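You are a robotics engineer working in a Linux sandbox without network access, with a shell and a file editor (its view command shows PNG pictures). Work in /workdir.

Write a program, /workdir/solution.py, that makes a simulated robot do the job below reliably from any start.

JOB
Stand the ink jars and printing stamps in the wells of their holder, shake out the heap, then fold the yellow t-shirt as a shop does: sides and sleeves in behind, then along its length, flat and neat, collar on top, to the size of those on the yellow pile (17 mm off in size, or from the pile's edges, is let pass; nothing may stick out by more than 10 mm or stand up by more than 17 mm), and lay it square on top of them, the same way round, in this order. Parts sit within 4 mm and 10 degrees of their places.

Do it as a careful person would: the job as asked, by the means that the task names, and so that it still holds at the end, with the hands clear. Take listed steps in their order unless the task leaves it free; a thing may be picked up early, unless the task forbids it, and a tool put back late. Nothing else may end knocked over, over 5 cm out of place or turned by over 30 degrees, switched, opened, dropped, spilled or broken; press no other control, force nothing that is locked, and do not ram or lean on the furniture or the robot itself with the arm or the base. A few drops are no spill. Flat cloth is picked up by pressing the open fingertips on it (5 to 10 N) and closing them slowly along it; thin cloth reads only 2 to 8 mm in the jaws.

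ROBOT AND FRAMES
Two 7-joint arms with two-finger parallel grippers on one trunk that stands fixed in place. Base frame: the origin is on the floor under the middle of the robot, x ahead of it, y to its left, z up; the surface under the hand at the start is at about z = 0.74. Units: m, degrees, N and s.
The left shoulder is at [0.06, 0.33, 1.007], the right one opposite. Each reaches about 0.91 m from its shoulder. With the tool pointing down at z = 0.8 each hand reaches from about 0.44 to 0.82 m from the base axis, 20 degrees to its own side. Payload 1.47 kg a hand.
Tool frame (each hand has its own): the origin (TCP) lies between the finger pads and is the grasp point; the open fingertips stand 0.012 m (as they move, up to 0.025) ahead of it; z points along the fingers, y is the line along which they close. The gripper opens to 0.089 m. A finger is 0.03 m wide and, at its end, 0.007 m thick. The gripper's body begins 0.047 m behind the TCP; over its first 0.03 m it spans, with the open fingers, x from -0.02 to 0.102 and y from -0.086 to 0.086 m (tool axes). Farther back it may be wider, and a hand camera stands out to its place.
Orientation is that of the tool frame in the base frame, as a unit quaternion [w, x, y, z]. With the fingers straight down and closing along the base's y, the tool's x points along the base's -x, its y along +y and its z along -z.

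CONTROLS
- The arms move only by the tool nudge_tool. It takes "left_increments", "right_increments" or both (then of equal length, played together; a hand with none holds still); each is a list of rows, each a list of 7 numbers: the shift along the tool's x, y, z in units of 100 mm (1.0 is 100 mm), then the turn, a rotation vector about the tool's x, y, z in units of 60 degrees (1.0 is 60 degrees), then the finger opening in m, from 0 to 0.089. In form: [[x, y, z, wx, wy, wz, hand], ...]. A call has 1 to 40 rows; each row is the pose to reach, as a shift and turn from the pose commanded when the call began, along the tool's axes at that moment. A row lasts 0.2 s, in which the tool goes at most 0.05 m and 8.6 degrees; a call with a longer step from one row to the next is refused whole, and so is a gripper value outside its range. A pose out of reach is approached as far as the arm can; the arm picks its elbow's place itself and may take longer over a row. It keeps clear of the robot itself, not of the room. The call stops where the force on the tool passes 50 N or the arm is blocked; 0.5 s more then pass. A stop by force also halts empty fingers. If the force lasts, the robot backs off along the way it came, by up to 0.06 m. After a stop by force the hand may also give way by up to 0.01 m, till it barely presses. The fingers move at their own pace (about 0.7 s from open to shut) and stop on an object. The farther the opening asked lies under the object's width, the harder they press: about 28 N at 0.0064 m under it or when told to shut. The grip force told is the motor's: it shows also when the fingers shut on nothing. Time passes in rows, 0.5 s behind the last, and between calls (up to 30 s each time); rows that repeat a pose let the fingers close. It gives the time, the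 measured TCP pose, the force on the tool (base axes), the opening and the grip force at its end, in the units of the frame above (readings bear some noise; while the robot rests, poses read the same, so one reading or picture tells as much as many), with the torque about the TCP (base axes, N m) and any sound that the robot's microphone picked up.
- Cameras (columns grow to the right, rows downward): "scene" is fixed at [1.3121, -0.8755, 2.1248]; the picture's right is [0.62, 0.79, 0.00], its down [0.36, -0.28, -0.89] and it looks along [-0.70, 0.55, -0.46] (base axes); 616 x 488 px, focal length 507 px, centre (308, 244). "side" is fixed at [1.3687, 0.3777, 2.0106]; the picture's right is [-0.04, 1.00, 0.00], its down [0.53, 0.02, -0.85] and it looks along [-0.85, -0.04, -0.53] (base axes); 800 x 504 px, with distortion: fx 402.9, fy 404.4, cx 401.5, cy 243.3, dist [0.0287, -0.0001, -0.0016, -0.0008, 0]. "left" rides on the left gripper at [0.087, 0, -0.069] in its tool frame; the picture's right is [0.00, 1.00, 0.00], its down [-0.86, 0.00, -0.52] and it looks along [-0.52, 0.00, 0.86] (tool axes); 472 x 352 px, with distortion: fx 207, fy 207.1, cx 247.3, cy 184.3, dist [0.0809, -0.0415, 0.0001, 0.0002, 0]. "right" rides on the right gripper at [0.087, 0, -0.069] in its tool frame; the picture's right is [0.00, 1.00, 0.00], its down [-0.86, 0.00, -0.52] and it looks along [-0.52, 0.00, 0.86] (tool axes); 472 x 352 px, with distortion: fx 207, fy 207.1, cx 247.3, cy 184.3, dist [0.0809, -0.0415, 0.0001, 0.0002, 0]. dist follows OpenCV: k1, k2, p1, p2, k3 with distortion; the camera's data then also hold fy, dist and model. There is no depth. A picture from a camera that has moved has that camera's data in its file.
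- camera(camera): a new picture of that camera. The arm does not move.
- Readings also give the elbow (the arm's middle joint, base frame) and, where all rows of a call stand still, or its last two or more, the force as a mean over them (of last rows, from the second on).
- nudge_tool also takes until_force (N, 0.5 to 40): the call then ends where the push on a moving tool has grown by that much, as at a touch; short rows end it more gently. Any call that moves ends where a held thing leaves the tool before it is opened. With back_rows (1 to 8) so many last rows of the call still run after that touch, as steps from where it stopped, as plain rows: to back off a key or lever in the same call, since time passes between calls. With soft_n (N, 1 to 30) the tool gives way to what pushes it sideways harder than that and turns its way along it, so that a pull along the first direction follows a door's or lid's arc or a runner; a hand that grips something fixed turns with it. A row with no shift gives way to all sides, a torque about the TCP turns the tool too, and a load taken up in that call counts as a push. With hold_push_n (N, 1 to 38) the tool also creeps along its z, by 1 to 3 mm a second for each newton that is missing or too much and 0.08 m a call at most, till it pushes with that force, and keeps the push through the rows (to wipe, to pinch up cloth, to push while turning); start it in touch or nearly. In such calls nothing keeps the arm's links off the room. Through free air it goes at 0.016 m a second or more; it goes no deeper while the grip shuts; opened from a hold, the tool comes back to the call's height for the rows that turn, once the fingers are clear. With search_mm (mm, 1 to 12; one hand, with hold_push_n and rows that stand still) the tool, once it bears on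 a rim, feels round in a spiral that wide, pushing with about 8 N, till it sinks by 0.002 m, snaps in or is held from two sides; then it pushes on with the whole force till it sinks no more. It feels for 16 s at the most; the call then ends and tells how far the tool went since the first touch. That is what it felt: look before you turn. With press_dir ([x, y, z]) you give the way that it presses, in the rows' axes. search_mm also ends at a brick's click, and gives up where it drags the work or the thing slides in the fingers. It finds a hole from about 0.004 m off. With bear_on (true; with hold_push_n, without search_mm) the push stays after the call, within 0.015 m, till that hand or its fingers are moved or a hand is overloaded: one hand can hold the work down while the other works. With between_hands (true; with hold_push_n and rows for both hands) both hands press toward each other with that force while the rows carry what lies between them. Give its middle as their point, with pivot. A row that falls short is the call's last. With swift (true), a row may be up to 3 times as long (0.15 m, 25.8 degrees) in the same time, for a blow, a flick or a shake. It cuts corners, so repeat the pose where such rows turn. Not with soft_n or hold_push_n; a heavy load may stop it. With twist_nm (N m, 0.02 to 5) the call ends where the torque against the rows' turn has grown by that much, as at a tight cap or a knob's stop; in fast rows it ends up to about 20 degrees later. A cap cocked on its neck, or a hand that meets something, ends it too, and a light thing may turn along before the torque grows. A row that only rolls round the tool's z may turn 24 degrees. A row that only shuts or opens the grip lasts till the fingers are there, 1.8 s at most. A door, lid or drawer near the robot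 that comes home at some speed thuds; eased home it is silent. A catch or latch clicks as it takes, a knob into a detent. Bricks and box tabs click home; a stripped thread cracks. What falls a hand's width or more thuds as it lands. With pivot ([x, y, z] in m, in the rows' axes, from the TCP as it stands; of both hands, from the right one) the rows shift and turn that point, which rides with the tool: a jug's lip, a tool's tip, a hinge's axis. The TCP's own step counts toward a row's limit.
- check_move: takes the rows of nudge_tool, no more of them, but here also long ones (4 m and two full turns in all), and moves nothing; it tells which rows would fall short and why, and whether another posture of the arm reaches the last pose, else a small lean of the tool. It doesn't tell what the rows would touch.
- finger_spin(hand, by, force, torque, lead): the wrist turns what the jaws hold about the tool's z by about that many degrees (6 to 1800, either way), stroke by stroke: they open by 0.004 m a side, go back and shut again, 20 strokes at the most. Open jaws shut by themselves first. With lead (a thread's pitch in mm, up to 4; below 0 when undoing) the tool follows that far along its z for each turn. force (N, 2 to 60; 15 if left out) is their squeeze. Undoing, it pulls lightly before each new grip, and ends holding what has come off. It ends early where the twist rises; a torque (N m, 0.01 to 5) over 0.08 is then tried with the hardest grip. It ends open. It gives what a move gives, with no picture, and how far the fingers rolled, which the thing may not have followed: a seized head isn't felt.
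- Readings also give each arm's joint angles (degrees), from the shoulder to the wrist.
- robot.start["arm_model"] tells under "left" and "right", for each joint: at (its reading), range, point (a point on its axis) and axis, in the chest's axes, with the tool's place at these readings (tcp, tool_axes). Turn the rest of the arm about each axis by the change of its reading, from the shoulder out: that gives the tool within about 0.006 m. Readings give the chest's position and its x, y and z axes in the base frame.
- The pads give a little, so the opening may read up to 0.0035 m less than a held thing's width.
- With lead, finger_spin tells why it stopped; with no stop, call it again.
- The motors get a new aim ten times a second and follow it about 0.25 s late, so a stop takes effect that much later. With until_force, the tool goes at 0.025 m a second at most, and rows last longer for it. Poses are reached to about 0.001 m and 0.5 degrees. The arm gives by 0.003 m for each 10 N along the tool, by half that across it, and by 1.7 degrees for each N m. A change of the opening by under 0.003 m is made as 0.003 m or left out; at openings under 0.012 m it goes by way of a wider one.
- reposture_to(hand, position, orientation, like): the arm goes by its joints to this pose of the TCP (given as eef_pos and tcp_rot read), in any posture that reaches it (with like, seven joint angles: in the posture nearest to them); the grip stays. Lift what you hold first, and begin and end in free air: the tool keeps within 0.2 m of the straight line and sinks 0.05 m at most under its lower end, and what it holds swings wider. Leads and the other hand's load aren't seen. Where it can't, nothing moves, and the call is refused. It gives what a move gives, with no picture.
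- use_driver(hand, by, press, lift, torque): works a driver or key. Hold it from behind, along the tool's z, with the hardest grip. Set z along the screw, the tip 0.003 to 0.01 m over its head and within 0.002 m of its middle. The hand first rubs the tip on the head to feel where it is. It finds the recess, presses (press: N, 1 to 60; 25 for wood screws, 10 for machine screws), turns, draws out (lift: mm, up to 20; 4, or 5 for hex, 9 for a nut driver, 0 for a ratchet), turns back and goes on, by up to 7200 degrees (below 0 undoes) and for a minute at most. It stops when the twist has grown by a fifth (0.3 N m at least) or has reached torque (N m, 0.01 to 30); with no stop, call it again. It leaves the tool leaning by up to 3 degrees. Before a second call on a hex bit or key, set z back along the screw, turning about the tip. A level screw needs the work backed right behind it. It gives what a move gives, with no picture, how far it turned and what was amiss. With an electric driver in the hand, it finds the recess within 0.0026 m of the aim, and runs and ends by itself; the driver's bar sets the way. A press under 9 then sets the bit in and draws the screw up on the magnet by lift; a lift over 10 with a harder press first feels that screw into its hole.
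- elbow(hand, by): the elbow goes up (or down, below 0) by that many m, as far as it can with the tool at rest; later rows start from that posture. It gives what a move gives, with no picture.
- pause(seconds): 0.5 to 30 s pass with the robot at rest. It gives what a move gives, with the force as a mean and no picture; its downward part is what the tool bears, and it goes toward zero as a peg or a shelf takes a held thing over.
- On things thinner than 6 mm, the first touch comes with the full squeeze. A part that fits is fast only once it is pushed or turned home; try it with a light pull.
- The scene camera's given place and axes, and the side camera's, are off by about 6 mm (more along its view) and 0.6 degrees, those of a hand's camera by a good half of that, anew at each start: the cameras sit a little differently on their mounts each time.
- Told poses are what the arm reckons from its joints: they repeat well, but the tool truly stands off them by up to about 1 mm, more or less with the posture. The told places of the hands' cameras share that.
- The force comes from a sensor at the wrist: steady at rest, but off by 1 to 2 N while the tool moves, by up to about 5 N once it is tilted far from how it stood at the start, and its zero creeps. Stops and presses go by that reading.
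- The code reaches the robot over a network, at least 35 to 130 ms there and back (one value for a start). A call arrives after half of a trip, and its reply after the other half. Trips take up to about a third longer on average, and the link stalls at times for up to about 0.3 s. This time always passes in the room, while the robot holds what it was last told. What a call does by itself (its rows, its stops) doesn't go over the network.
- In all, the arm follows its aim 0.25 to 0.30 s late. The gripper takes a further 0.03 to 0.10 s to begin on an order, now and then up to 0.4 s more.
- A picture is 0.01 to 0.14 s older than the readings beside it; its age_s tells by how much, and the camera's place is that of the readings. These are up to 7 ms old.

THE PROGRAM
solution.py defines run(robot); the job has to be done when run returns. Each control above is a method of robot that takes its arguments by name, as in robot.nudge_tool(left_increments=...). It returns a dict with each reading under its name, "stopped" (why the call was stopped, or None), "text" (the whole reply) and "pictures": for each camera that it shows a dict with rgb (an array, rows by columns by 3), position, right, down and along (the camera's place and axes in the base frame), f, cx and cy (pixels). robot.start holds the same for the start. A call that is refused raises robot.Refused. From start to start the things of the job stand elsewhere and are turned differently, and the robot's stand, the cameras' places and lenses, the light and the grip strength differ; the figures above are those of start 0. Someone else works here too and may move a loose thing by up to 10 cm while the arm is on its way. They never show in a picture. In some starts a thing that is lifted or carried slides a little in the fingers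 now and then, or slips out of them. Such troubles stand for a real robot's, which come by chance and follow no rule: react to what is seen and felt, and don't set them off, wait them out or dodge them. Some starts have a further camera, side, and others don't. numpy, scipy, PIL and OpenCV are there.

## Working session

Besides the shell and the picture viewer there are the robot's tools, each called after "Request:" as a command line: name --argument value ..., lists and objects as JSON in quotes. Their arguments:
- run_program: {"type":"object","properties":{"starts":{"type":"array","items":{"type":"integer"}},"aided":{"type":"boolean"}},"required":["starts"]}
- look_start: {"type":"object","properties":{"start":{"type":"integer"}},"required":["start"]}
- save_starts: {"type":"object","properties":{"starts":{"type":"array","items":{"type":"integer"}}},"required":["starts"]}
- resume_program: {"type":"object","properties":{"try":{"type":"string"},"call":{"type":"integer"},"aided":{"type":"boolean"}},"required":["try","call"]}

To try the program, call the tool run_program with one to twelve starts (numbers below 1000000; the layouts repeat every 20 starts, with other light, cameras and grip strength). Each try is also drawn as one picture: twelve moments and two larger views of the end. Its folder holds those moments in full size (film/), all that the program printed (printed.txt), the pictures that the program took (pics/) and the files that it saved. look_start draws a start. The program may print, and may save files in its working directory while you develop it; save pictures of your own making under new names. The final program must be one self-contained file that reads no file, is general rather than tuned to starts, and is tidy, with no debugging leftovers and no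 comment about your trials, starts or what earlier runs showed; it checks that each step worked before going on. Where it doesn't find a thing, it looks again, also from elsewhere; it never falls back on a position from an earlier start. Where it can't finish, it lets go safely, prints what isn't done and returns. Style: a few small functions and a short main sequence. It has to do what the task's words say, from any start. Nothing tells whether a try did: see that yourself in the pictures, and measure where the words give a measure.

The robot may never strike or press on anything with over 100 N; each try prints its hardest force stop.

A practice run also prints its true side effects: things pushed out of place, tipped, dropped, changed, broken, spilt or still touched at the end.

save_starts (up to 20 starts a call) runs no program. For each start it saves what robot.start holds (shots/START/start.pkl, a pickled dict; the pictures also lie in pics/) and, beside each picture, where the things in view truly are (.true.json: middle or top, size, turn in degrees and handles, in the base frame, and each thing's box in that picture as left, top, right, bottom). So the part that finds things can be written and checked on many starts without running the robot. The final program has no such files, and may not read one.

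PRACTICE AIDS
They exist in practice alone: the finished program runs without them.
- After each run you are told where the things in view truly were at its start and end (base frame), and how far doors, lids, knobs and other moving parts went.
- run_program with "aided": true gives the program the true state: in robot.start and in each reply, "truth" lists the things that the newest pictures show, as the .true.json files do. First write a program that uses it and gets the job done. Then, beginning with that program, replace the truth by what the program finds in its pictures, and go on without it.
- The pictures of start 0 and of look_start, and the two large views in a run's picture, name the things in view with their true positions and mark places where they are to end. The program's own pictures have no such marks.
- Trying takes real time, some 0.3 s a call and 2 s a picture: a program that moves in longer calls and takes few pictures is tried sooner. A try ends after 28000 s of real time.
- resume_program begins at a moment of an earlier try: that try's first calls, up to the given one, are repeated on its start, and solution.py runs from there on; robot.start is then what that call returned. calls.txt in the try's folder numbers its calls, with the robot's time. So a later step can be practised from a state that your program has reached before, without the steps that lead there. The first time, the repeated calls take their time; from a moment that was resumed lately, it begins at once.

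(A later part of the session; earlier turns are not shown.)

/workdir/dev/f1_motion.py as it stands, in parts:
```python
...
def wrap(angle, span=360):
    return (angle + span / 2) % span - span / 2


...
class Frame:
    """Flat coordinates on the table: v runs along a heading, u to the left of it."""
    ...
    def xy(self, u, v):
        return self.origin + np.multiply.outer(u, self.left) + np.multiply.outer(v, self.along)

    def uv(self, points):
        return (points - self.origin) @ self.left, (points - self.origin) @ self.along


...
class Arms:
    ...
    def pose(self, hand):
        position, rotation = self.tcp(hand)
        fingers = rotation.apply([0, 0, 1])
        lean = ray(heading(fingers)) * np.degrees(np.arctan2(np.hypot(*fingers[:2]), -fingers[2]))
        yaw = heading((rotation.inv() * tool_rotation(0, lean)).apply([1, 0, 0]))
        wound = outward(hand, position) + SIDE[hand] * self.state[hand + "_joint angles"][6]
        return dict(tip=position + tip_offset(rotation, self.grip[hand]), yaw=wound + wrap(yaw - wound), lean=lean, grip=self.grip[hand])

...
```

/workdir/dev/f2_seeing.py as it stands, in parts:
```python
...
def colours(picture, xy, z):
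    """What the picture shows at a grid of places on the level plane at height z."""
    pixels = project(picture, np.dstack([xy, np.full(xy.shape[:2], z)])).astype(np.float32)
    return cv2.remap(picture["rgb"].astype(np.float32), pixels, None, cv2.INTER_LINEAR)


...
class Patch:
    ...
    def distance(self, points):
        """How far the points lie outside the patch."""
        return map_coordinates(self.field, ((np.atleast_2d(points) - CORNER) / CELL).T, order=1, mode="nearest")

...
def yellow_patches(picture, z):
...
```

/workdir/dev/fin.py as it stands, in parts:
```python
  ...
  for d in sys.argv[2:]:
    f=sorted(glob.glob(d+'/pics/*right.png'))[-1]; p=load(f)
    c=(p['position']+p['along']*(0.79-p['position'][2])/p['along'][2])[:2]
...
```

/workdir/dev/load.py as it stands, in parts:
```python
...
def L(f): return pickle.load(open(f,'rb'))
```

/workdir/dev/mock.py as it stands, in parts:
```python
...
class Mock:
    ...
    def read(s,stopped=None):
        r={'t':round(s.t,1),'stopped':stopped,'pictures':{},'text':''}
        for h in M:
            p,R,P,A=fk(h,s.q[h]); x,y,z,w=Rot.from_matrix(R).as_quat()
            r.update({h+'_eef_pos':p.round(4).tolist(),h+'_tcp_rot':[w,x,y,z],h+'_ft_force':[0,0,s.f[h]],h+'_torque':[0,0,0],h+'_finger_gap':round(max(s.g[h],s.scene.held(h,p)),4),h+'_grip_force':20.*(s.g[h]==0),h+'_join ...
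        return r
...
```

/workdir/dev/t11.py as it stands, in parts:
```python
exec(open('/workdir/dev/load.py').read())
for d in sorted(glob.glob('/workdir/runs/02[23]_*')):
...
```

View /tmp/fin.png

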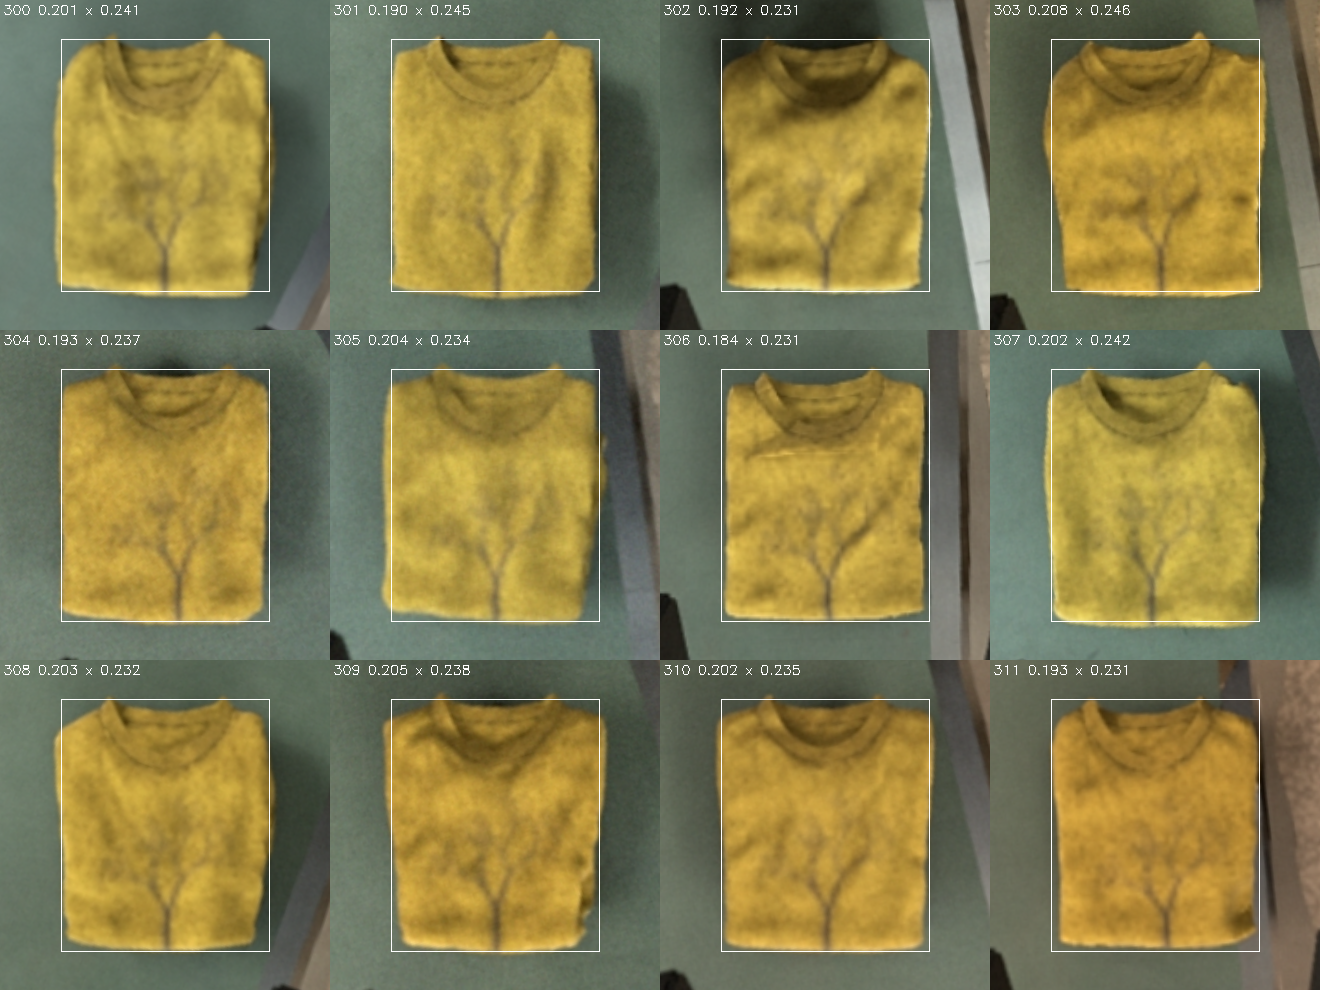

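View /workdir/runs/027_start300/film.png

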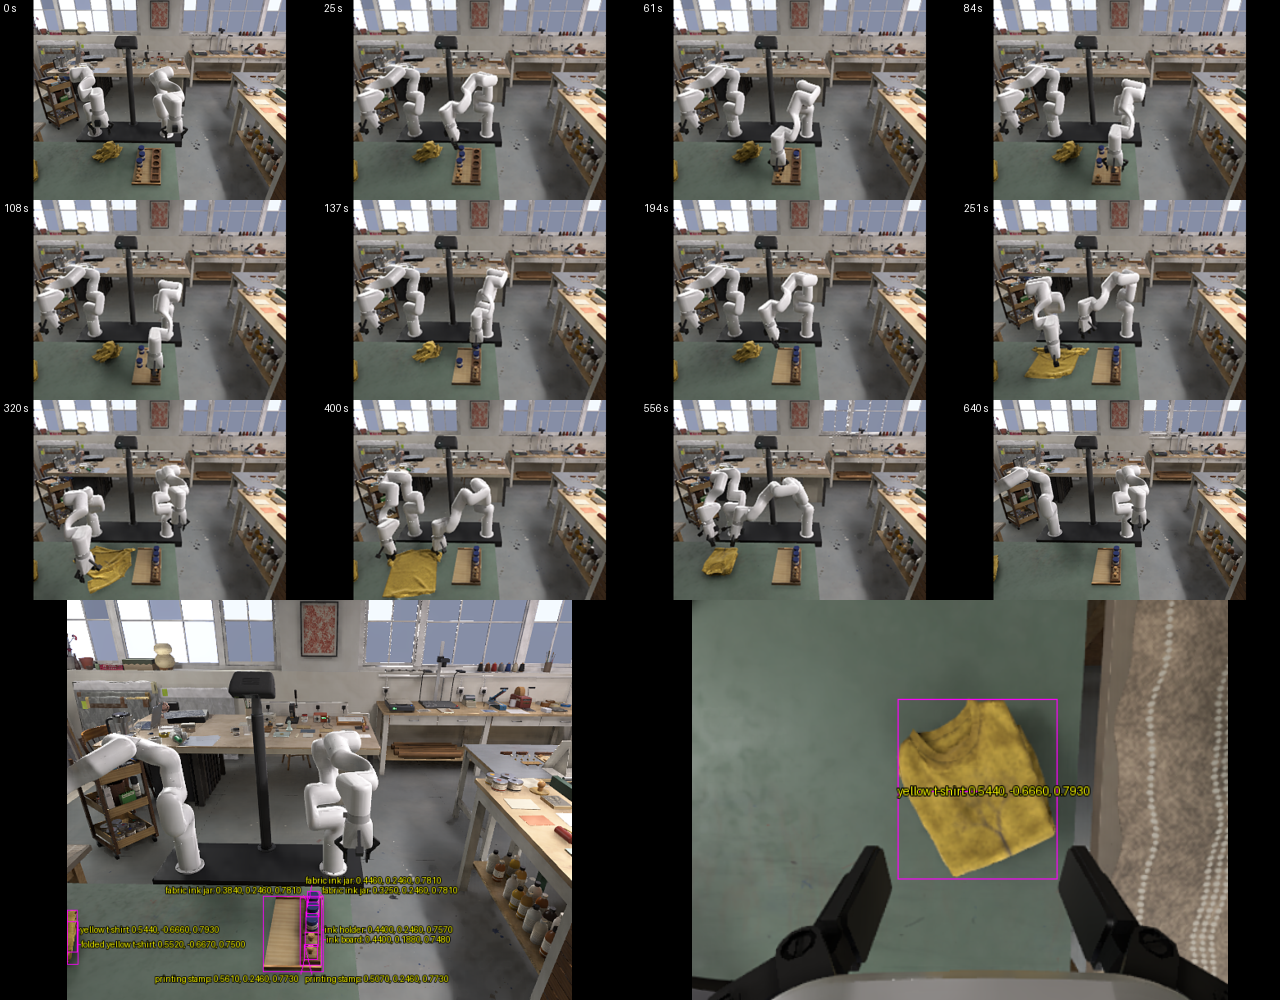

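```bash
cd /workdir/dev; cat load.py; cat d0_dev.py | head -120; cat e18.py
```

```text
import glob,pickle,sys,time,os
for f in sorted(glob.glob('/workdir/dev/f[0-9]_*.py')): exec(compile(open(f).read(),f,'exec'))
def L(f): return pickle.load(open(f,'rb'))

import pickle, time, traceback, sys
def log(*a):
    with open("log.txt", "a") as f: print(*a, file=f)
class Spy:
    def __init__(s, robot):
        s.r, s.start, s.Refused, s.k, s.n, s.truth, s.all, s.t0 = robot, robot.start, robot.Refused, 0, 0, None, None, time.time()
        global SPY; SPY = s
    def __getattr__(s, name):
        def call(**kw):
            t = time.time(); r = getattr(s.r, name)(**kw); s.k += 1
            if name == "camera":
                s.all = r.get("truth"); s.truth = None
                for x in r.get("truth") or []:
                    if x["name"] == "yellow t-shirt": s.truth = x
                return r
            hs = [h for h in HANDS if h + "_increments" in kw or kw.get("hand") == h]; s.t = r.get("t")
            log(f"  [{s.k} {time.time()-t:.0f}s t={r.get('t')} {(r.get('stopped') or '')[:70]}]", " ".join(f"{h[0].upper()}{np.round(r[h+'_eef_pos'],4).tolist()} g{r[h+'_finger_gap']} F{r[h+'_ft_force']} T{r[h+'_torque']} q{np.round(r[h+'_joint angles']).astype(int).tolist()}".replace(", ", ",") for h in hs))
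            if any(w in r.get("text", "") for w in ("short", "reach", "thud", "left the")): log("  TEXT", " ".join(r["text"].split())[:260])
            return r
        return call
def snap(p, name):
    SPY.n += 1; q = dict(p, call=SPY.k, all=SPY.all)
    if SPY.truth: q["truth"] = SPY.truth
    log("SNAP", SPY.n, name, "call", SPY.k, SPY.truth and SPY.truth["top_z"], "t", getattr(SPY, "t", 0), "real", round(time.time() - SPY.t0))
    pickle.dump(q, open(f"shot_{SPY.n:03d}_{name}.pkl", "wb")); return p
LAST = ["start"]
def show(x):
    if isinstance(x, Frame): return "F(%.4f,%.4f,%.1f)" % (*x.origin, x.course)
    if isinstance(x, (tuple, list)): return "(" + ",".join(map(show, x[:3])) + ")"
    if isinstance(x, (float, np.ndarray)): return str(np.round(x, 4))
    return "patch" if isinstance(x, Patch) else str(x)
def trace(name, label=None):
    f = globals()[name]
    def g(*a, **k):
        try: r = f(*a, **k)
        except Trouble as e: log("TROUBLE", name, SPY.k, e); LAST[0] = "bad" + (label or ""); raise
        if r is not None or not label: log(name, show(r))
        if label: LAST[0] = label
        return r
    globals()[name] = g
for n_ in ("find_hem", "is_face_up", "lies_open", "draw_taut", "place_beside", "see_pile", "see_strip", "measure_strip", "measure_stack", "stack_shirt", "lower_into", "calibrate", "aim_stamp", "put_down", "find_stray", "fetch_stray"): trace(n_)
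for n_, l_ in dict(shake_out="A", lay_by_hem="B", fold_sides="S", fold_onto_pile="P", push_pile="push", seat="part", clear_pile="clear", untangle="U", tuck_in="T").items(): trace(n_, l_)
FORCED = []; LOG = log; PEEK = []
def STROKE_MOVE(arms, legs):
    k = 0
    for stop in PEEK:
        arms.move(*legs[k:stop], step=0.022); k = stop
        snap(SPY.camera(camera="left")["pictures"]["left"], "rawstroke%d" % stop)
    arms.move(*legs[k:], step=0.022)
def FORCE(what):
    if what in FORCED: FORCED.remove(what); log("FORCED", what); return True
    return False
_picture = Arms.picture
def picture_(arms, hand):
    p = _picture(arms, hand)
    return snap(p, ("raw" if hand == "left" else "") + LAST[0])
Arms.picture = picture_
def stereo(arms, xy, name, height=1.0):
    xy = np.asarray(xy)
    arms.move(arms.rise(0.88), dict(right=dict(grip=OPEN))); arms.park("left")
    arms.go("right", at(xy + [-0.03, 0.04], height), 0, (25, 0), shoulder=-20)
    a = _picture(arms, "right")
    arms.move(dict(right=dict(tip=at(xy + [-0.03, -0.04], height))))
    b = _picture(arms, "right")
    snap(dict(b, mate=a), name); return b
def fixed(name):
    try: snap(SPY.camera(camera="side")["pictures"]["side"], "raw" + name)
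    except SPY.Refused: pass
def HOOK(arms, name):
    for c in ("side", "left", "right"):
        try: snap(SPY.camera(camera=c)["pictures"][c], "raw" + name + c)
        except SPY.Refused: pass
job = run
def run(robot):
    spy = Spy(robot)
    try: body(spy, start_no(robot))
    except Exception as e:
        log(traceback.format_exc()); print("EXC", repr(e)[:150])
def body(spy, n):
    so = shake_out
    def so_(*a):
        if time.time() - spy.t0 > 2300: raise SystemError("time")
        return so(*a)
    globals()["shake_out"] = so_
    ms = measure_stack
    def ms_(arms, pile):
        r = ms(arms, pile); stereo(arms, pile.origin, "stereo", 0.98); return r
    globals()["measure_stack"] = ms_
    job(spy)
```

```bash
cd /workdir/runs; for d in 027_*; do echo $d $(ls $d/pics/*.png | wc -l) $(wc -c < $d/printed.txt) $(grep -c -i "stop" $d/calls.txt); done; tail -40 027_start303/calls.txt | cut -c1-200; cat 027_start303/printed.txt; ls 027_start303/pics | tail -14; cat ../start0/pics/000_scene.true.json 2>/dev/null | head -50
```

```text
027_start300 41 0 0
027_start301 34 0 0
027_start302 36 0 0
027_start303 36 0 0
027_start304 51 0 0
027_start305 38 0 0
027_start306 37 0 0
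027_start307 43 0 0
027_start308 35 0 0
027_start309 35 0 0
027_start310 37 0 0
027_start311 36 0 0
189 345.9 s reposture_to
190 347.7 s nudge_tool
191 349.1 s nudge_tool
192 350.5 s nudge_tool
193 351.3 s nudge_tool
194 359.9 s nudge_tool
195 363.2 s nudge_tool
196 366.5 s nudge_tool
197 371.7 s nudge_tool
198 373.5 s nudge_tool
199 374.7 s nudge_tool
200 377.7 s reposture_to
201 380.2 s reposture_to
202 389.7 s nudge_tool
203 396.1 s nudge_tool
204 397.1 s nudge_tool
205 399.0 s reposture_to
206 399.0 s camera
207 400.1 s nudge_tool
208 401.5 s reposture_to
209 401.6 s camera
210 403.8 s reposture_to
211 408.5 s nudge_tool
212 409.7 s reposture_to
213 419.2 s nudge_tool
214 426.1 s nudge_tool
215 427.1 s nudge_tool
216 429.0 s reposture_to
217 429.0 s camera
218 430.1 s nudge_tool
219 431.5 s reposture_to
220 431.6 s camera
221 434.6 s reposture_to
222 435.8 s nudge_tool
223 438.9 s nudge_tool
224 446.9 s nudge_tool
225 449.1 s nudge_tool
226 450.1 s nudge_tool
227 451.9 s reposture_to
228 451.9 s camera
220_right.json
220_right.png
223_right.json
223_right.png
245_right.json
245_right.png
249_right.json
249_right.png
258_right.json
258_right.png
261_right.json
261_right.png
270_right.json
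270_right.png
```

```bash
cd /workdir/dev; cat > fin2.py <<'EOF'
"""Edges of the stack against the bare pile, from the program's own pictures."""
exec(open('/workdir/dev/load.py').read())
import json
def load(f):
    j=json.load(open(f[:-4]+'.json')); p={k:(np.array(v) if isinstance(v,list) else v) for k,v in j.items()}
    p['rgb']=cv2.imread(f)[...,::-1].copy(); return p
def aim(p,z=0.79): return (p['position']+p['along']*(z-p['position'][2])/p['along'][2])[:2]
T=[]
for d in sys.argv[2:]:
    fs=sorted(glob.glob(d+'/pics/*right.png')); ps=[load(f) for f in fs]
    strip=max(i for i,p in enumerate(ps) if p['position'][2]>ps[-1]['position'][2]+0.06)
    bare=ps[strip-1]
    pa=min(yellow_patches(bare,0.774),key=lambda q:np.linalg.norm(q.centre-aim(bare))); ce,sz,an=cv2.minAreaRect(pa.rim); an+=90*(sz[1]>sz[0]); an=wrap(an,180)
    fr=Frame(np.array(ce),an); pu,pv=fr.uv(pa.points)
    after=ps[strip+1:]; pairs=[p for p in after if np.linalg.norm(aim(p)-fr.origin)<0.16]
    L_,R_=pairs[-2:] if len(pairs)%2==0 else pairs[-3:-1]
    out=[]
    for p in (L_,R_):
        q=min(yellow_patches(p,0.792),key=lambda q:np.linalg.norm(q.centre-fr.origin)); out.append(fr.uv(q.points))
    l,r=out[0][0].max(),-out[1][0].min(); f=-np.mean([o[1].min() for o in out]); c=np.mean([o[1].max() for o in out])
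    print(d[-3:],'n',len(pairs),'pile %.0f x %.0f'%(np.ptp(pu)*1e3,np.ptp(pv)*1e3),'stack %.0f x %.0f'%((l+r)*1e3,(f+c)*1e3),'beyond L %.0f R %.0f fold %.0f collar %.0f'%((l-pu.max())*1e3,(r+pu.min())*1e3,(f+pv.min())*1e3,(c-pv.max())*1e3))
    g=np.linspace(0.15,-0.15,330); G=fr.xy(*np.meshgrid(g,g)); a,b=colours(L_,G,0.792),colours(R_,G,0.792); im=np.hstack([a[:,:165],b[:,165:]])
    im=(im*min(2,205/np.percentile(im[...,0],97))).clip(0,255).astype(np.uint8)[...,::-1].copy()
    u,v=fr.uv(pa.rim.astype(float)); cv2.polylines(im,[np.round(np.stack([165-u*1100,165-v*1100],1)).astype(np.int32)],True,(255,255,255),1)
    cv2.putText(im,d.split('start')[-1],(3,14),0,0.45,(255,255,255),1); T.append(im)
while len(T)%4: T.append(0*T[0])
cv2.imwrite(sys.argv[1],np.vstack([np.hstack(T[i:i+4]) for i in range(0,len(T),4)]))
EOF
python3 fin2.py /tmp/fin2.png ../runs/027_*
```

```text
300 n 4 pile 177 x 212 stack 203 x 237 beyond L 9 R 16 fold 9 collar 16
301 n 2 pile 183 x 220 stack 188 x 241 beyond L 0 R 5 fold 11 collar 10
302 n 2 pile 179 x 218 stack 193 x 232 beyond L 7 R 7 fold 5 collar 9
303 n 4 pile 183 x 223 stack 203 x 244 beyond L 13 R 7 fold 11 collar 10
304 n 2 pile 180 x 220 stack 190 x 236 beyond L 3 R 7 fold 6 collar 9
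305 n 4 pile 180 x 218 stack 200 x 234 beyond L 9 R 11 fold 7 collar 9
306 n 2 pile 179 x 217 stack 185 x 230 beyond L 4 R 2 fold 6 collar 7
307 n 4 pile 179 x 218 stack 192 x 240 beyond L 11 R 1 fold 9 collar 13
308 n 4 pile 178 x 214 stack 204 x 232 beyond L 12 R 14 fold 10 collar 8
309 n 4 pile 181 x 219 stack 205 x 238 beyond L 14 R 10 fold 7 collar 12
310 n 2 pile 182 x 221 stack 194 x 235 beyond L 6 R 6 fold 5 collar 10
311 n 2 pile 179 x 217 stack 193 x 234 beyond L 4 R 10 fold 10 collar 7
```

```bash
cd /workdir/dev; ls ../runs | awk -F_ '{print $1}' | uniq -c | tr '\n' ' '; python3 - <<'EOF'
exec(open('/workdir/dev/load.py').read())
for b in ('026','024','023','022','021','020','019'):
    fs=sorted(glob.glob(f'../runs/{b}_*/shot_*.pkl'))
    for f in fs[::-1]:
        p=L(f)
        if p.get('all') and any('folded' in x['name'] for x in p['all']) and p.get('truth'):
            print(f)
            for x in p['all']:
                if 'yellow' in x['name']: print(x)
            break
EOF
ls ../shots | head -30; cat ../shots/0/pics/*scene*.true.json | head -c 3000
```

```text
      1 002       1 003       6 004       6 005      12 006      12 007      12 008      12 009       1 010       1 011      12 012      12 013       8 014      12 015      12 016      12 017      12 018      12 019      12 020      12 021      12 022      12 023      12 024      12 025       1 026      12 027 ../runs/024_start214/shot_030_push.pkl
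{'name': 'yellow t-shirt', 'centre': [0.477, -0.05, 0.748], 'corners': [[0.675, -0.138, 0.742], [0.676, 0.006, 0.746], [0.26, 0.063, 0.747], [0.246, -0.117, 0.752]], 'top_z': 0.768, 'own_corners': [[0.255, 0.007, 0.742], [0.265, -0.071, 0.75], [0.596, 0.001, 0.749], [0.57, -0.13, 0.741]], 'lies_open': 0.5, 'neck': [0.668, -0.083, 0.742]}
{'name': 'folded yellow t-shirt', 'centre': [0.474, -0.645, 0.771], 'size': [0.189, 0.229, 0.021], 'yaw': -88.0, 'tilt': 0, 'foot_top_z': [0.761, 0.782]}
{'name': 'folded yellow t-shirt', 'centre': [0.474, -0.647, 0.75], 'size': [0.189, 0.229, 0.021], 'yaw': -89.0, 'tilt': 0, 'foot_top_z': [0.738, 0.762]}
../runs/022_start9/shot_049_push.pkl
{'name': 'yellow t-shirt', 'centre': [0.61, -0.648, 0.793], 'corners': [[0.677, -0.758, 0.807], [0.743, -0.607, 0.797], [0.55, -0.533, 0.79], [0.488, -0.703, 0.788]], 'top_z': 0.814, 'own_corners': [[0.726, -0.624, 0.793], [0.67, -0.719, 0.792], [0.671, -0.639, 0.796], [0.639, -0.684, 0.787]], 'lies_open': 0.29, 'neck': [0.721, -0.682, 0.783]}
{'name': 'folded yellow t-shirt', 'centre': [0.62, -0.652, 0.771], 'size': [0.189, 0.229, 0.021], 'yaw': -109.0, 'tilt': 0, 'foot_top_z': [0.761, 0.782]}
{'name': 'folded yellow t-shirt', 'centre': [0.615, -0.652, 0.75], 'size': [0.189, 0.229, 0.021], 'yaw': -111.0, 'tilt': 0, 'foot_top_z': [0.738, 0.762]}
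../runs/021_start9/shot_032_rawbad.pkl
{'name': 'yellow t-shirt', 'centre': [0.317, -0.151, 0.772], 'corners': [[0.388, -0.251, 0.744], [0.418, -0.202, 0.744], [0.269, -0.034, 0.748], [0.219, -0.107, 0.742]], 'top_z': 0.851, 'own_corners': [[0.396, -0.147, 0.741], [0.324, -0.156, 0.741], [0.268, -0.053, 0.741], [0.372, -0.228, 0.741]], 'lies_open': 0.21, 'neck': [0.233, -0.129, 0.745]}
{'name': 'folded yellow t-shirt', 'centre': [0.621, -0.659, 0.771], 'size': [0.189, 0.229, 0.021], 'yaw': -109.0, 'tilt': 0, 'foot_top_z': [0.761, 0.782]}
{'name': 'folded yellow t-shirt', 'centre': [0.619, -0.654, 0.75], 'size': [0.189, 0.229, 0.021], 'yaw': -111.0, 'tilt': 0, 'foot_top_z': [0.738, 0.762]}
../runs/020_start8/shot_003_rawstart.pkl
{'name': 'yellow t-shirt', 'centre': [0.317, -0.151, 0.772], 'corners': [[0.388, -0.251, 0.744], [0.418, -0.202, 0.744], [0.269, -0.034, 0.748], [0.219, -0.107, 0.742]], 'top_z': 0.851, 'own_corners': [[0.396, -0.147, 0.741], [0.324, -0.156, 0.741], [0.268, -0.053, 0.741], [0.372, -0.228, 0.741]], 'lies_open': 0.21, 'neck': [0.233, -0.129, 0.745]}
{'name': 'folded yellow t-shirt', 'centre': [0.659, -0.695, 0.771], 'size': [0.189, 0.229, 0.021], 'yaw': -69.0, 'tilt': 0, 'foot_top_z': [0.761, 0.782]}
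{'name': 'folded yellow t-shirt', 'centre': [0.657, -0.69, 0.75], 'size': [0.189, 0.229, 0.021], 'yaw': -72.0, 'tilt': 0, 'foot_top_z': [0.738, 0.762]}
../runs/019_start7/shot_003_rawstart.pkl
{'name': 'yellow t-shirt', 'centre': [0.317, -0.151, 0.772], 'corners': [[0.387, -0.251, 0.744], [0.418, -0.203, 0.744], [0.269, -0.034, 0.748], [0.218, -0.107, 0.742]], 'top_z': 0.851, 'own_corners': [[0.396, -0.147, 0.741], [0.324, -0.156, 0.741], [0.268, -0.053, 0.741], [0.372, -0.228, 0.741]], 'lies_open': 0.21, 'neck': [0.233, -0.129, 0.745]}
{'name': 'folded yellow t-shirt', 'centre': [0.451, -0.678, 0.771], 'size': [0.189, 0.229, 0.021], 'yaw': -106.0, 'tilt': 0, 'foot_top_z': [0.761, 0.782]}
{'name': 'folded yellow t-shirt', 'centre': [0.449, -0.675, 0.75], 'size': [0.189, 0.229, 0.021], 'yaw': -108.0, 'tilt': 0, 'foot_top_z': [0.738, 0.762]}
0
1
10
11
12
13
14
15
16
17
18
19
2
3
4
5
6
7
8
9
{"time_s": 0.0, "things": [{"name": "fabric ink jar", "centre": [0.315, 0.128, 0.775], "size": [0.045, 0.045, 0.06], "yaw": -90.0, "tilt": 0, "foot_top_z": [0.745, 0.805], "box": [348, 380, 360, 400]}, {"name": "fabric ink jar", "centre": [0.383, 0.14, 0.775], "size": [0.045, 0.045, 0.06], "yaw": -90.0, "tilt": 0, "foot_top_z": [0.745, 0.805], "box": [363, 389, 376, 410]}, {"name": "fabric ink jar", "centre": [0.451, 0.128, 0.775], "size": [0.045, 0.045, 0.06], "yaw": -90.0, "tilt": 0, "foot_top_z": [0.745, 0.805], "box": [374, 402, 387, 423]}, {"name": "printing stamp", "centre": [0.516, 0.133, 0.767], "size": [0.041, 0.041, 0.044], "yaw": -90.0, "tilt": 0, "foot_top_z": [0.745, 0.789], "box": [386, 418, 403, 435]}, {"name": "printing stamp", "centre": [0.572, 0.133, 0.767], "size": [0.041, 0.041, 0.044], "yaw": -90.0, "tilt": 0, "foot_top_z": [0.745, 0.789], "box": [398, 428, 416, 446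]}, {"name": "yellow t-shirt", "centre": [0.323, -0.133, 0.772], "corners": [[0.37, -0.25, 0.748], [0.421, -0.177, 0.742], [0.252, -0.033, 0.744], [0.222, -0.082, 0.744]], "top_z": 0.851, "own_corners": [[0.244, -0.138, 0.741], [0.316, -0.129, 0.741], [0.372, -0.231, 0.741], [0.268, -0.056, 0.741]], "lies_open": 0.21, "neck": [0.407, -0.155, 0.745], "box": [273, 403, 325, 461]}, {"name": "ink holder", "centre": [0.44, 0.246, 0.757], "size": [0.066, 0.3, 0.024], "yaw": -90.0, "tilt": 0, "foot_top_z": [0.745, 0.769], "box": [366, 371, 439, 430]}, {"name": "ink board", "centre": [0.44, 0.188, 0.748], "size": [0.19, 0.34, 0.017], "yaw": -90.0, "tilt": 0, "foot_top_z": [0.74, 0.757], "box": [339, 370, 444, 453]}]}
```

```bash
cd /workdir/dev; cat > bias.py <<'EOF'
exec(open('/workdir/dev/load.py').read())
rows=[];prow=[]
for f in sorted(glob.glob('../runs/02[024]_*/shot_*.pkl')):
    if 'raw' in f: continue
    p=L(f); t=p.get('truth')
    if not p.get('all'): continue
    if t and t['centre'][2]>0.785 and 'box' in t: rows.append((f,p,t))
print(len(rows))
n=0
for f in sorted(glob.glob('../runs/02[024]_*/shot_*.pkl')):
    p=L(f); t=p.get('truth')
    if t and t['centre'][2]>0.785 and t['top_z']<0.84 and 'raw' not in f:
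        n+=1
        if n<4: print(f,t,[k for k in p])
print(n)
EOF
python3 bias.py; ls ../runs/022_start9/pics | tail -8; ls ../runs/024_start214/pics | tail -8
```

```text
0
../runs/020_start0/shot_017_P.pkl {'name': 'yellow t-shirt', 'centre': [0.435, -0.296, 0.793], 'corners': [[0.333, -0.381, 0.792], [0.539, -0.393, 0.788], [0.541, -0.198, 0.787], [0.333, -0.215, 0.794]], 'top_z': 0.814, 'own_corners': [[0.527, -0.249, 0.787], [0.516, -0.355, 0.788], [0.482, -0.249, 0.797], [0.483, -0.325, 0.798]], 'lies_open': 0.29, 'neck': [0.552, -0.298, 0.783]} ['position', 'right', 'down', 'along', 'f', 'cx', 'cy', 'fy', 'dist', 'model', 'age_s', 'rgb', 'call', 'all', 'truth']
../runs/020_start0/shot_018_P.pkl {'name': 'yellow t-shirt', 'centre': [0.435, -0.296, 0.793], 'corners': [[0.333, -0.381, 0.792], [0.539, -0.393, 0.788], [0.541, -0.198, 0.787], [0.333, -0.215, 0.794]], 'top_z': 0.814, 'own_corners': [[0.527, -0.249, 0.787], [0.516, -0.355, 0.788], [0.482, -0.249, 0.797], [0.483, -0.325, 0.798]], 'lies_open': 0.29, 'neck': [0.552, -0.298, 0.783]} ['position', 'right', 'down', 'along', 'f', 'cx', 'cy', 'fy', 'dist', 'model', 'age_s', 'rgb', 'call', 'all', 'truth']
../runs/020_start0/shot_019_push.pkl {'name': 'yellow t-shirt', 'centre': [0.544, -0.666, 0.793], 'corners': [[0.481, -0.783, 0.792], [0.678, -0.718, 0.788], [0.607, -0.536, 0.787], [0.42, -0.627, 0.794]], 'top_z': 0.814, 'own_corners': [[0.613, -0.588, 0.786], [0.641, -0.69, 0.787], [0.571, -0.605, 0.797], [0.6, -0.675, 0.798]], 'lies_open': 0.29, 'neck': [0.654, -0.624, 0.783]} ['position', 'right', 'down', 'along', 'f', 'cx', 'cy', 'fy', 'dist', 'model', 'age_s', 'rgb', 'call', 'all', 'truth']
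165
324_right.json
324_right.png
327_right.json
327_right.png
329_right.json
329_right.png
337_right.json
337_right.png
320_right.json
320_right.png
336_right.json
336_right.png
354_right.json
354_right.png
370_right.json
370_right.png
```

```bash
cd /workdir/dev; cat > bias.py <<'EOF'
exec(open('/workdir/dev/load.py').read())
import collections
R=collections.defaultdict(list); T=[]
for f in sorted(glob.glob('../runs/02[24]_*/shot_*.pkl')):
    if 'raw' in f: continue
    p=L(f); t=p.get('truth')
    if not(t and t['centre'][2]>0.785 and t['top_z']<0.83): continue
    ds=[]
    for c in np.array(t['corners']):
        q=min(yellow_patches(p,c[2]),key=lambda q:np.linalg.norm(q.centre-t['centre'][:2]))
        ds.append(q.distance(c[:2])[0]*1e3)
    pl=[x for x in p['all'] if 'folded' in x['name']]
    s=''
    if pl:
        fr=Frame(pl[0]['centre'][:2],pl[0]['yaw']+90); u,v=fr.uv(np.array(t['corners'])[:,:2]); s='z%.3f u %s v %s'%(pl[0]['centre'][2],np.round(u*1e3),np.round(v*1e3))
    print(f[8:],np.round(ds,1),'%.1f'%np.mean(ds),t['top_z'],s)
    R[f.split('_')[-1]].append(np.mean(ds))
for k,v in R.items(): print(k,len(v),np.mean(v),np.std(v))
EOF
python3 bias.py | tail -90
```

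```text
022_start5/shot_121_after.pkl [4.  5.  7.2 5.2] 5.3 0.815 z0.771 u [-85. -90.  89.  94.] v [-113.  100.  109. -101.]
022_start5/shot_122_push.pkl [4.3 5.2 5.4 3.3] 4.5 0.815 z0.771 u [-100.   79.   91.  -89.] v [  97.  111.  -98. -116.]
022_start6/shot_051_P.pkl [ 1.   5.5  3.7 -0.6] 2.4 0.817 
022_start6/shot_052_P.pkl [ 1.   2.8  6.3 19.8] 7.5 0.817 
022_start6/shot_053_before.pkl [0.5 3.3 7.2 0.7] 2.9 0.817 
022_start6/shot_054_T.pkl [ 0.8  6.4  3.7 -0.5] 2.6 0.819 
022_start6/shot_055_T.pkl [ 1.4  3.3  5.4 18.3] 7.1 0.819 
022_start6/shot_056_after.pkl [0.4 5.2 6.5 0.7] 3.2 0.819 
022_start6/shot_057_push.pkl [4.7 6.1 0.8 1.4] 3.2 0.818 
022_start7/shot_093_P.pkl [2.2 2.  1.7 0.8] 1.7 0.815 z0.771 u [-86. -92.  92.  83.] v [-112.   97.   91. -113.]
022_start7/shot_094_P.pkl [0.4 1.3 5.9 4.8] 3.1 0.815 z0.771 u [-86. -92.  92.  83.] v [-112.   97.   91. -113.]
022_start7/shot_095_before.pkl [0.9 2.2 5.8 2.3] 2.8 0.815 z0.771 u [-86. -92.  92.  83.] v [-112.   97.   91. -113.]
022_start7/shot_096_T.pkl [2.2 4.5 3.  1.2] 2.7 0.816 z0.771 u [-86. -76.  79.  84.] v [-112.  104.  100. -113.]
022_start7/shot_097_T.pkl [0.4 4.  6.8 7.5] 4.7 0.816 z0.771 u [-86. -76.  79.  84.] v [-112.  104.  100. -113.]
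022_start7/shot_098_after.pkl [1.  6.  6.8 2.2] 4.0 0.816 z0.771 u [-86. -76.  79.  84.] v [-112.  104.  100. -113.]
022_start7/shot_099_push.pkl [4.3 7.3 2.6 0.6] 3.7 0.816 z0.771 u [-81.  83.  83. -87.] v [ 103.   99. -113. -111.]
022_start8/shot_034_P.pkl [1.1 5.4 0.  1.4] 2.0 0.812 z0.771 u [-87. -93. 113.  87.] v [-108.  102.   76. -108.]
022_start8/shot_035_P.pkl [3.  3.5 2.1 4.5] 3.3 0.812 z0.771 u [-87. -93. 113.  87.] v [-108.  102.   76. -108.]
022_start8/shot_036_before.pkl [3.1 5.4 1.2 3.3] 3.3 0.812 z0.771 u [-87. -93. 113.  87.] v [-108.  102.   76. -108.]
022_start8/shot_037_T.pkl [ 1.1  6.  -1.4  0.5] 1.6 0.812 z0.771 u [-87. -96.  87.  87.] v [-109.   99.   97. -106.]
022_start8/shot_038_T.pkl [3.  3.5 2.  4.2] 3.2 0.812 z0.771 u [-87. -96.  87.  87.] v [-109.   99.   97. -106.]
022_start8/shot_039_after.pkl [1.4 5.4 2.  2.9] 2.9 0.812 z0.771 u [-87. -96.  87.  87.] v [-109.   99.   97. -106.]
022_start8/shot_040_push.pkl [4.  6.1 5.  2.5] 4.4 0.811 z0.771 u [-88. -96. 108.  88.] v [-109.  101.   87. -105.]
022_start9/shot_043_P.pkl [2.1 2.7 1.  1.4] 1.8 0.811 z0.771 u [-88. -86.  97.  92.] v [-108.   83.   93. -106.]
022_start9/shot_044_P.pkl [ 2.1 -1.3  3.   2. ] 1.5 0.811 z0.771 u [-88. -86.  97.  92.] v [-108.   83.   93. -106.]
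022_start9/shot_045_before.pkl [0.6 1.5 3.  2.8] 2.0 0.811 z0.771 u [-88. -86.  97.  92.] v [-108.   83.   93. -106.]
022_start9/shot_046_T.pkl [2.1 4.1 1.1 1.4] 2.2 0.815 z0.771 u [-88. -76.  84.  92.] v [-108.   89.  101. -106.]
022_start9/shot_047_T.pkl [2.1 2.  3.2 1.2] 2.1 0.815 z0.771 u [-88. -76.  84.  92.] v [-108.   89.  101. -106.]
022_start9/shot_048_after.pkl [0.6 2.2 5.  2.2] 2.5 0.815 z0.771 u [-88. -76.  84.  92.] v [-108.   89.  101. -106.]
022_start9/shot_049_push.pkl [2.8 4.1 2.  0.7] 2.4 0.814 z0.771 u [-82.  83.  90. -91.] v [  88.  102. -105. -108.]
024_start117/shot_030_P.pkl [ 9.5 -1.2  5.4  2.8] 4.1 0.812 z0.771 u [ -89. -100.   96.   88.] v [-108.   85.   93. -119.]
024_start117/shot_031_P.pkl [ 2.2  2.8  8.4 29.2] 10.6 0.812 z0.771 u [ -89. -100.   96.   88.] v [-108.   85.   93. -119.]
024_start117/shot_032_stereo.pkl [2.2 1.4 8.4 4.4] 4.1 0.812 z0.771 u [ -89. -100.   96.   88.] v [-108.   85.   93. -119.]
024_start117/shot_033_push.pkl [4.1 1.5 5.6 3. ] 3.6 0.812 z0.771 u [ -89. -101.   95.   90.] v [-109.   84.   95. -118.]
024_start119/shot_029_P.pkl [ 4.2  8.1  2.1 -1.1] 3.3 0.816 z0.771 u [-84. -89. 100.  88.] v [-114.  104.   93. -105.]
024_start119/shot_030_P.pkl [ 2.3  4.   4.2 -1.7] 2.2 0.816 z0.771 u [-84. -89. 100.  88.] v [-114.  104.   93. -105.]
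024_start119/shot_031_stereo.pkl [ 2.1  6.   6.  -2. ] 3.0 0.816 z0.771 u [-84. -89. 100.  88.] v [-114.  104.   93. -105.]
024_start119/shot_032_T.pkl [4.1 7.  2.4 1.2] 3.7 0.815 z0.771 u [-85. -88.  99.  89.] v [-113.  104.   93. -105.]
024_start119/shot_033_T.pkl [2.2 3.  5.1 4.7] 3.8 0.815 z0.771 u [-85. -88.  99.  89.] v [-113.  104.   93. -105.]
024_start119/shot_034_stereo.pkl [2.  7.  7.1 3.7] 5.0 0.815 z0.771 u [-85. -88.  99.  89.] v [-113.  104.   93. -105.]
024_start119/shot_035_push.pkl [6.2 5.1 2.4 1.8] 3.9 0.816 z0.771 u [-87.  99.  88. -86.] v [ 106.   92. -104. -113.]
024_start204/shot_031_P.pkl [3.  4.  2.2 3. ] 3.1 0.817 z0.771 u [ -94. -104.  109.   89.] v [-111.   77.   77. -119.]
024_start204/shot_032_P.pkl [ 3.   6.  -1.5  3.1] 2.7 0.817 z0.771 u [ -94. -104.  109.   89.] v [-111.   77.   77. -119.]
024_start204/shot_033_stereo.pkl [3. 6. 0. 3.] 3.0 0.817 z0.771 u [ -94. -104.  109.   89.] v [-111.   77.   77. -119.]
024_start204/shot_034_T.pkl [4.4 5.1 4.  3. ] 4.1 0.815 z0.771 u [-93. -99.  94.  91.] v [-115.   81.   90. -117.]
024_start204/shot_035_T.pkl [5. 5. 6. 5.] 5.3 0.815 z0.771 u [-93. -99.  94.  91.] v [-115.   81.   90. -117.]
024_start204/shot_036_stereo.pkl [3.2 5.  8.  3. ] 4.8 0.815 z0.771 u [-93. -99.  94.  91.] v [-115.   81.   90. -117.]
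024_start204/shot_037_T.pkl [5.  5.  4.2 3. ] 4.3 0.815 z0.771 u [-93. -99.  94.  91.] v [-115.   81.   90. -117.]
024_start205/shot_030_P.pkl [-1.   1.   2.   0.4] 0.6 0.812 z0.771 u [-88. -91. 104.  85.] v [-117.   96.   92. -117.]
024_start205/shot_031_P.pkl [1.1 1.  0.  0. ] 0.5 0.812 z0.771 u [-88. -91. 104.  85.] v [-117.   96.   92. -117.]
024_start205/shot_032_stereo.pkl [-0.9  1.   0.  -1.3] -0.3 0.812 z0.771 u [-88. -91. 104.  85.] v [-117.   96.   92. -117.]
024_start205/shot_033_T.pkl [-1.   0.1  1.4  0.8] 0.3 0.811 z0.771 u [-88. -92.  93.  87.] v [-117.   95.   98. -116.]
024_start205/shot_034_T.pkl [-0.4  0.   1.4  1. ] 0.5 0.811 z0.771 u [-88. -92.  93.  87.] v [-117.   95.   98. -116.]
024_start205/shot_035_stereo.pkl [-0.5  0.   1.4  0.1] 0.2 0.811 z0.771 u [-88. -92.  93.  87.] v [-117.   95.   98. -116.]
024_start205/shot_036_push.pkl [-1.3  0.6  1.7  0.3] 0.3 0.811 z0.771 u [-92.  94.  85. -89.] v [  96.   98. -116. -116.]
024_start207/shot_029_P.pkl [-2.   0.   2.7 -0.3] 0.1 0.813 z0.771 u [-83. -97.  77.  90.] v [-114.   91.  106. -104.]
024_start207/shot_030_P.pkl [0.6 0.5 0.9 7.5] 2.4 0.813 z0.771 u [-83. -97.  77.  90.] v [-114.   91.  106. -104.]
024_start207/shot_031_stereo.pkl [ 0.1 -0.1  1.4 -3.2] -0.4 0.813 z0.771 u [-83. -97.  77.  90.] v [-114.   91.  106. -104.]
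024_start207/shot_032_T.pkl [-1.5 -0.5  2.4 -1.2] -0.2 0.812 z0.771 u [-84. -98.  78.  90.] v [-115.   90.  106. -104.]
024_start207/shot_033_T.pkl [1.7 0.8 2.2 5.6] 2.6 0.812 z0.771 u [-84. -98.  78.  90.] v [-115.   90.  106. -104.]
024_start207/shot_034_stereo.pkl [-0.5 -0.6  1.5 -3.3] -0.7 0.812 z0.771 u [-84. -98.  78.  90.] v [-115.   90.  106. -104.]
024_start207/shot_035_push.pkl [-0.2  1.4 -3.6  0.3] -0.5 0.812 z0.771 u [-100.   76.   85.  -85.] v [  89.  107. -109. -115.]
024_start208/shot_027_P.pkl [0.9 5.  3.1 3.5] 3.1 0.813 z0.771 u [-89. -91.  96.  89.] v [-110.  100.   91. -109.]
024_start208/shot_028_P.pkl [1.  1.1 4.7 6.7] 3.4 0.813 z0.771 u [-89. -91.  96.  89.] v [-110.  100.   91. -109.]
024_start208/shot_029_stereo.pkl [1.  3.1 5.1 6. ] 3.8 0.813 z0.771 u [-89. -91.  96.  89.] v [-110.  100.   91. -109.]
024_start208/shot_030_push.pkl [1.5 1.4 4.2 4.3] 2.8 0.812 z0.771 u [-92. -96.  95.  87.] v [-110.   97.   91. -109.]
024_start210/shot_030_P.pkl [5.  2.1 0.5 1.1] 2.2 0.818 z0.771 u [-88. -79. 102.  78.] v [-111.   93.   90. -116.]
024_start210/shot_031_P.pkl [3.  2.  4.2 3. ] 3.1 0.818 z0.771 u [-88. -79. 102.  78.] v [-111.   93.   90. -116.]
024_start210/shot_032_stereo.pkl [3.1 3.9 4.2 1.1] 3.1 0.818 z0.771 u [-88. -79. 102.  78.] v [-111.   93.   90. -116.]
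024_start210/shot_033_T.pkl [ 6.   3.  -0.8  0.5] 2.2 0.816 z0.771 u [-89. -95.  99.  78.] v [-112.   79.   88. -117.]
024_start210/shot_034_T.pkl [4.  1.2 2.2 2. ] 2.4 0.816 z0.771 u [-89. -95.  99.  78.] v [-112.   79.   88. -117.]
024_start210/shot_035_stereo.pkl [4.  3.  2.6 0.5] 2.5 0.816 z0.771 u [-89. -95.  99.  78.] v [-112.   79.   88. -117.]
024_start210/shot_036_T.pkl [6.  3.1 0.1 0. ] 2.3 0.816 z0.771 u [-89. -95.  99.  78.] v [-112.   79.   88. -117.]
024_start211/shot_028_P.pkl [-3.   2.   2.   0.6] 0.4 0.814 z0.771 u [ -87. -110.  117.   85.] v [-112.   77.   76. -112.]
024_start211/shot_029_P.pkl [1.4 0.3 0.  0.2] 0.5 0.814 z0.771 u [ -87. -110.  117.   85.] v [-112.   77.   76. -112.]
024_start211/shot_030_stereo.pkl [-0.8  0.1  0.1  0.5] -0.0 0.814 z0.771 u [ -87. -110.  117.   85.] v [-112.   77.   76. -112.]
024_start211/shot_031_T.pkl [-2.3 -0.7  1.7  1. ] -0.1 0.811 z0.771 u [ -87. -113.  111.   86.] v [-115.   69.   79. -114.]
024_start211/shot_032_T.pkl [2.1 2.1 1.1 0.1] 1.3 0.811 z0.771 u [ -87. -113.  111.   86.] v [-115.   69.   79. -114.]
024_start211/shot_033_stereo.pkl [0.  0.7 3.  0.1] 1.0 0.811 z0.771 u [ -87. -113.  111.   86.] v [-115.   69.   79. -114.]
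024_start211/shot_034_T.pkl [2.  2.8 1.2 2.2] 2.1 0.811 z0.771 u [ -87. -113.  111.   86.] v [-115.   69.   79. -114.]
024_start212/shot_027_P.pkl [5.4 1.7 2.  2.8] 3.0 0.813 z0.771 u [-89. -90.  95.  86.] v [-109.   97.   89. -116.]
024_start212/shot_028_P.pkl [1.8 0.9 5.4 5.5] 3.4 0.813 z0.771 u [-89. -90.  95.  86.] v [-109.   97.   89. -116.]
024_start212/shot_029_stereo.pkl [1.8 1.7 6.3 5.4] 3.8 0.813 z0.771 u [-89. -90.  95.  86.] v [-109.   97.   89. -116.]
024_start212/shot_030_push.pkl [4.1 2.  4.7 4.2] 3.8 0.813 z0.771 u [-89. -88.  97.  88.] v [-109.   98.   89. -115.]
P.pkl 40 3.2099292 2.215222
before.pkl 11 3.0031588 0.84680694
T.pkl 37 3.267292 1.9313995
after.pkl 11 3.500839 1.0114183
push.pkl 17 3.049583 1.3325721
stereo.pkl 15 2.194125 1.9561403
```

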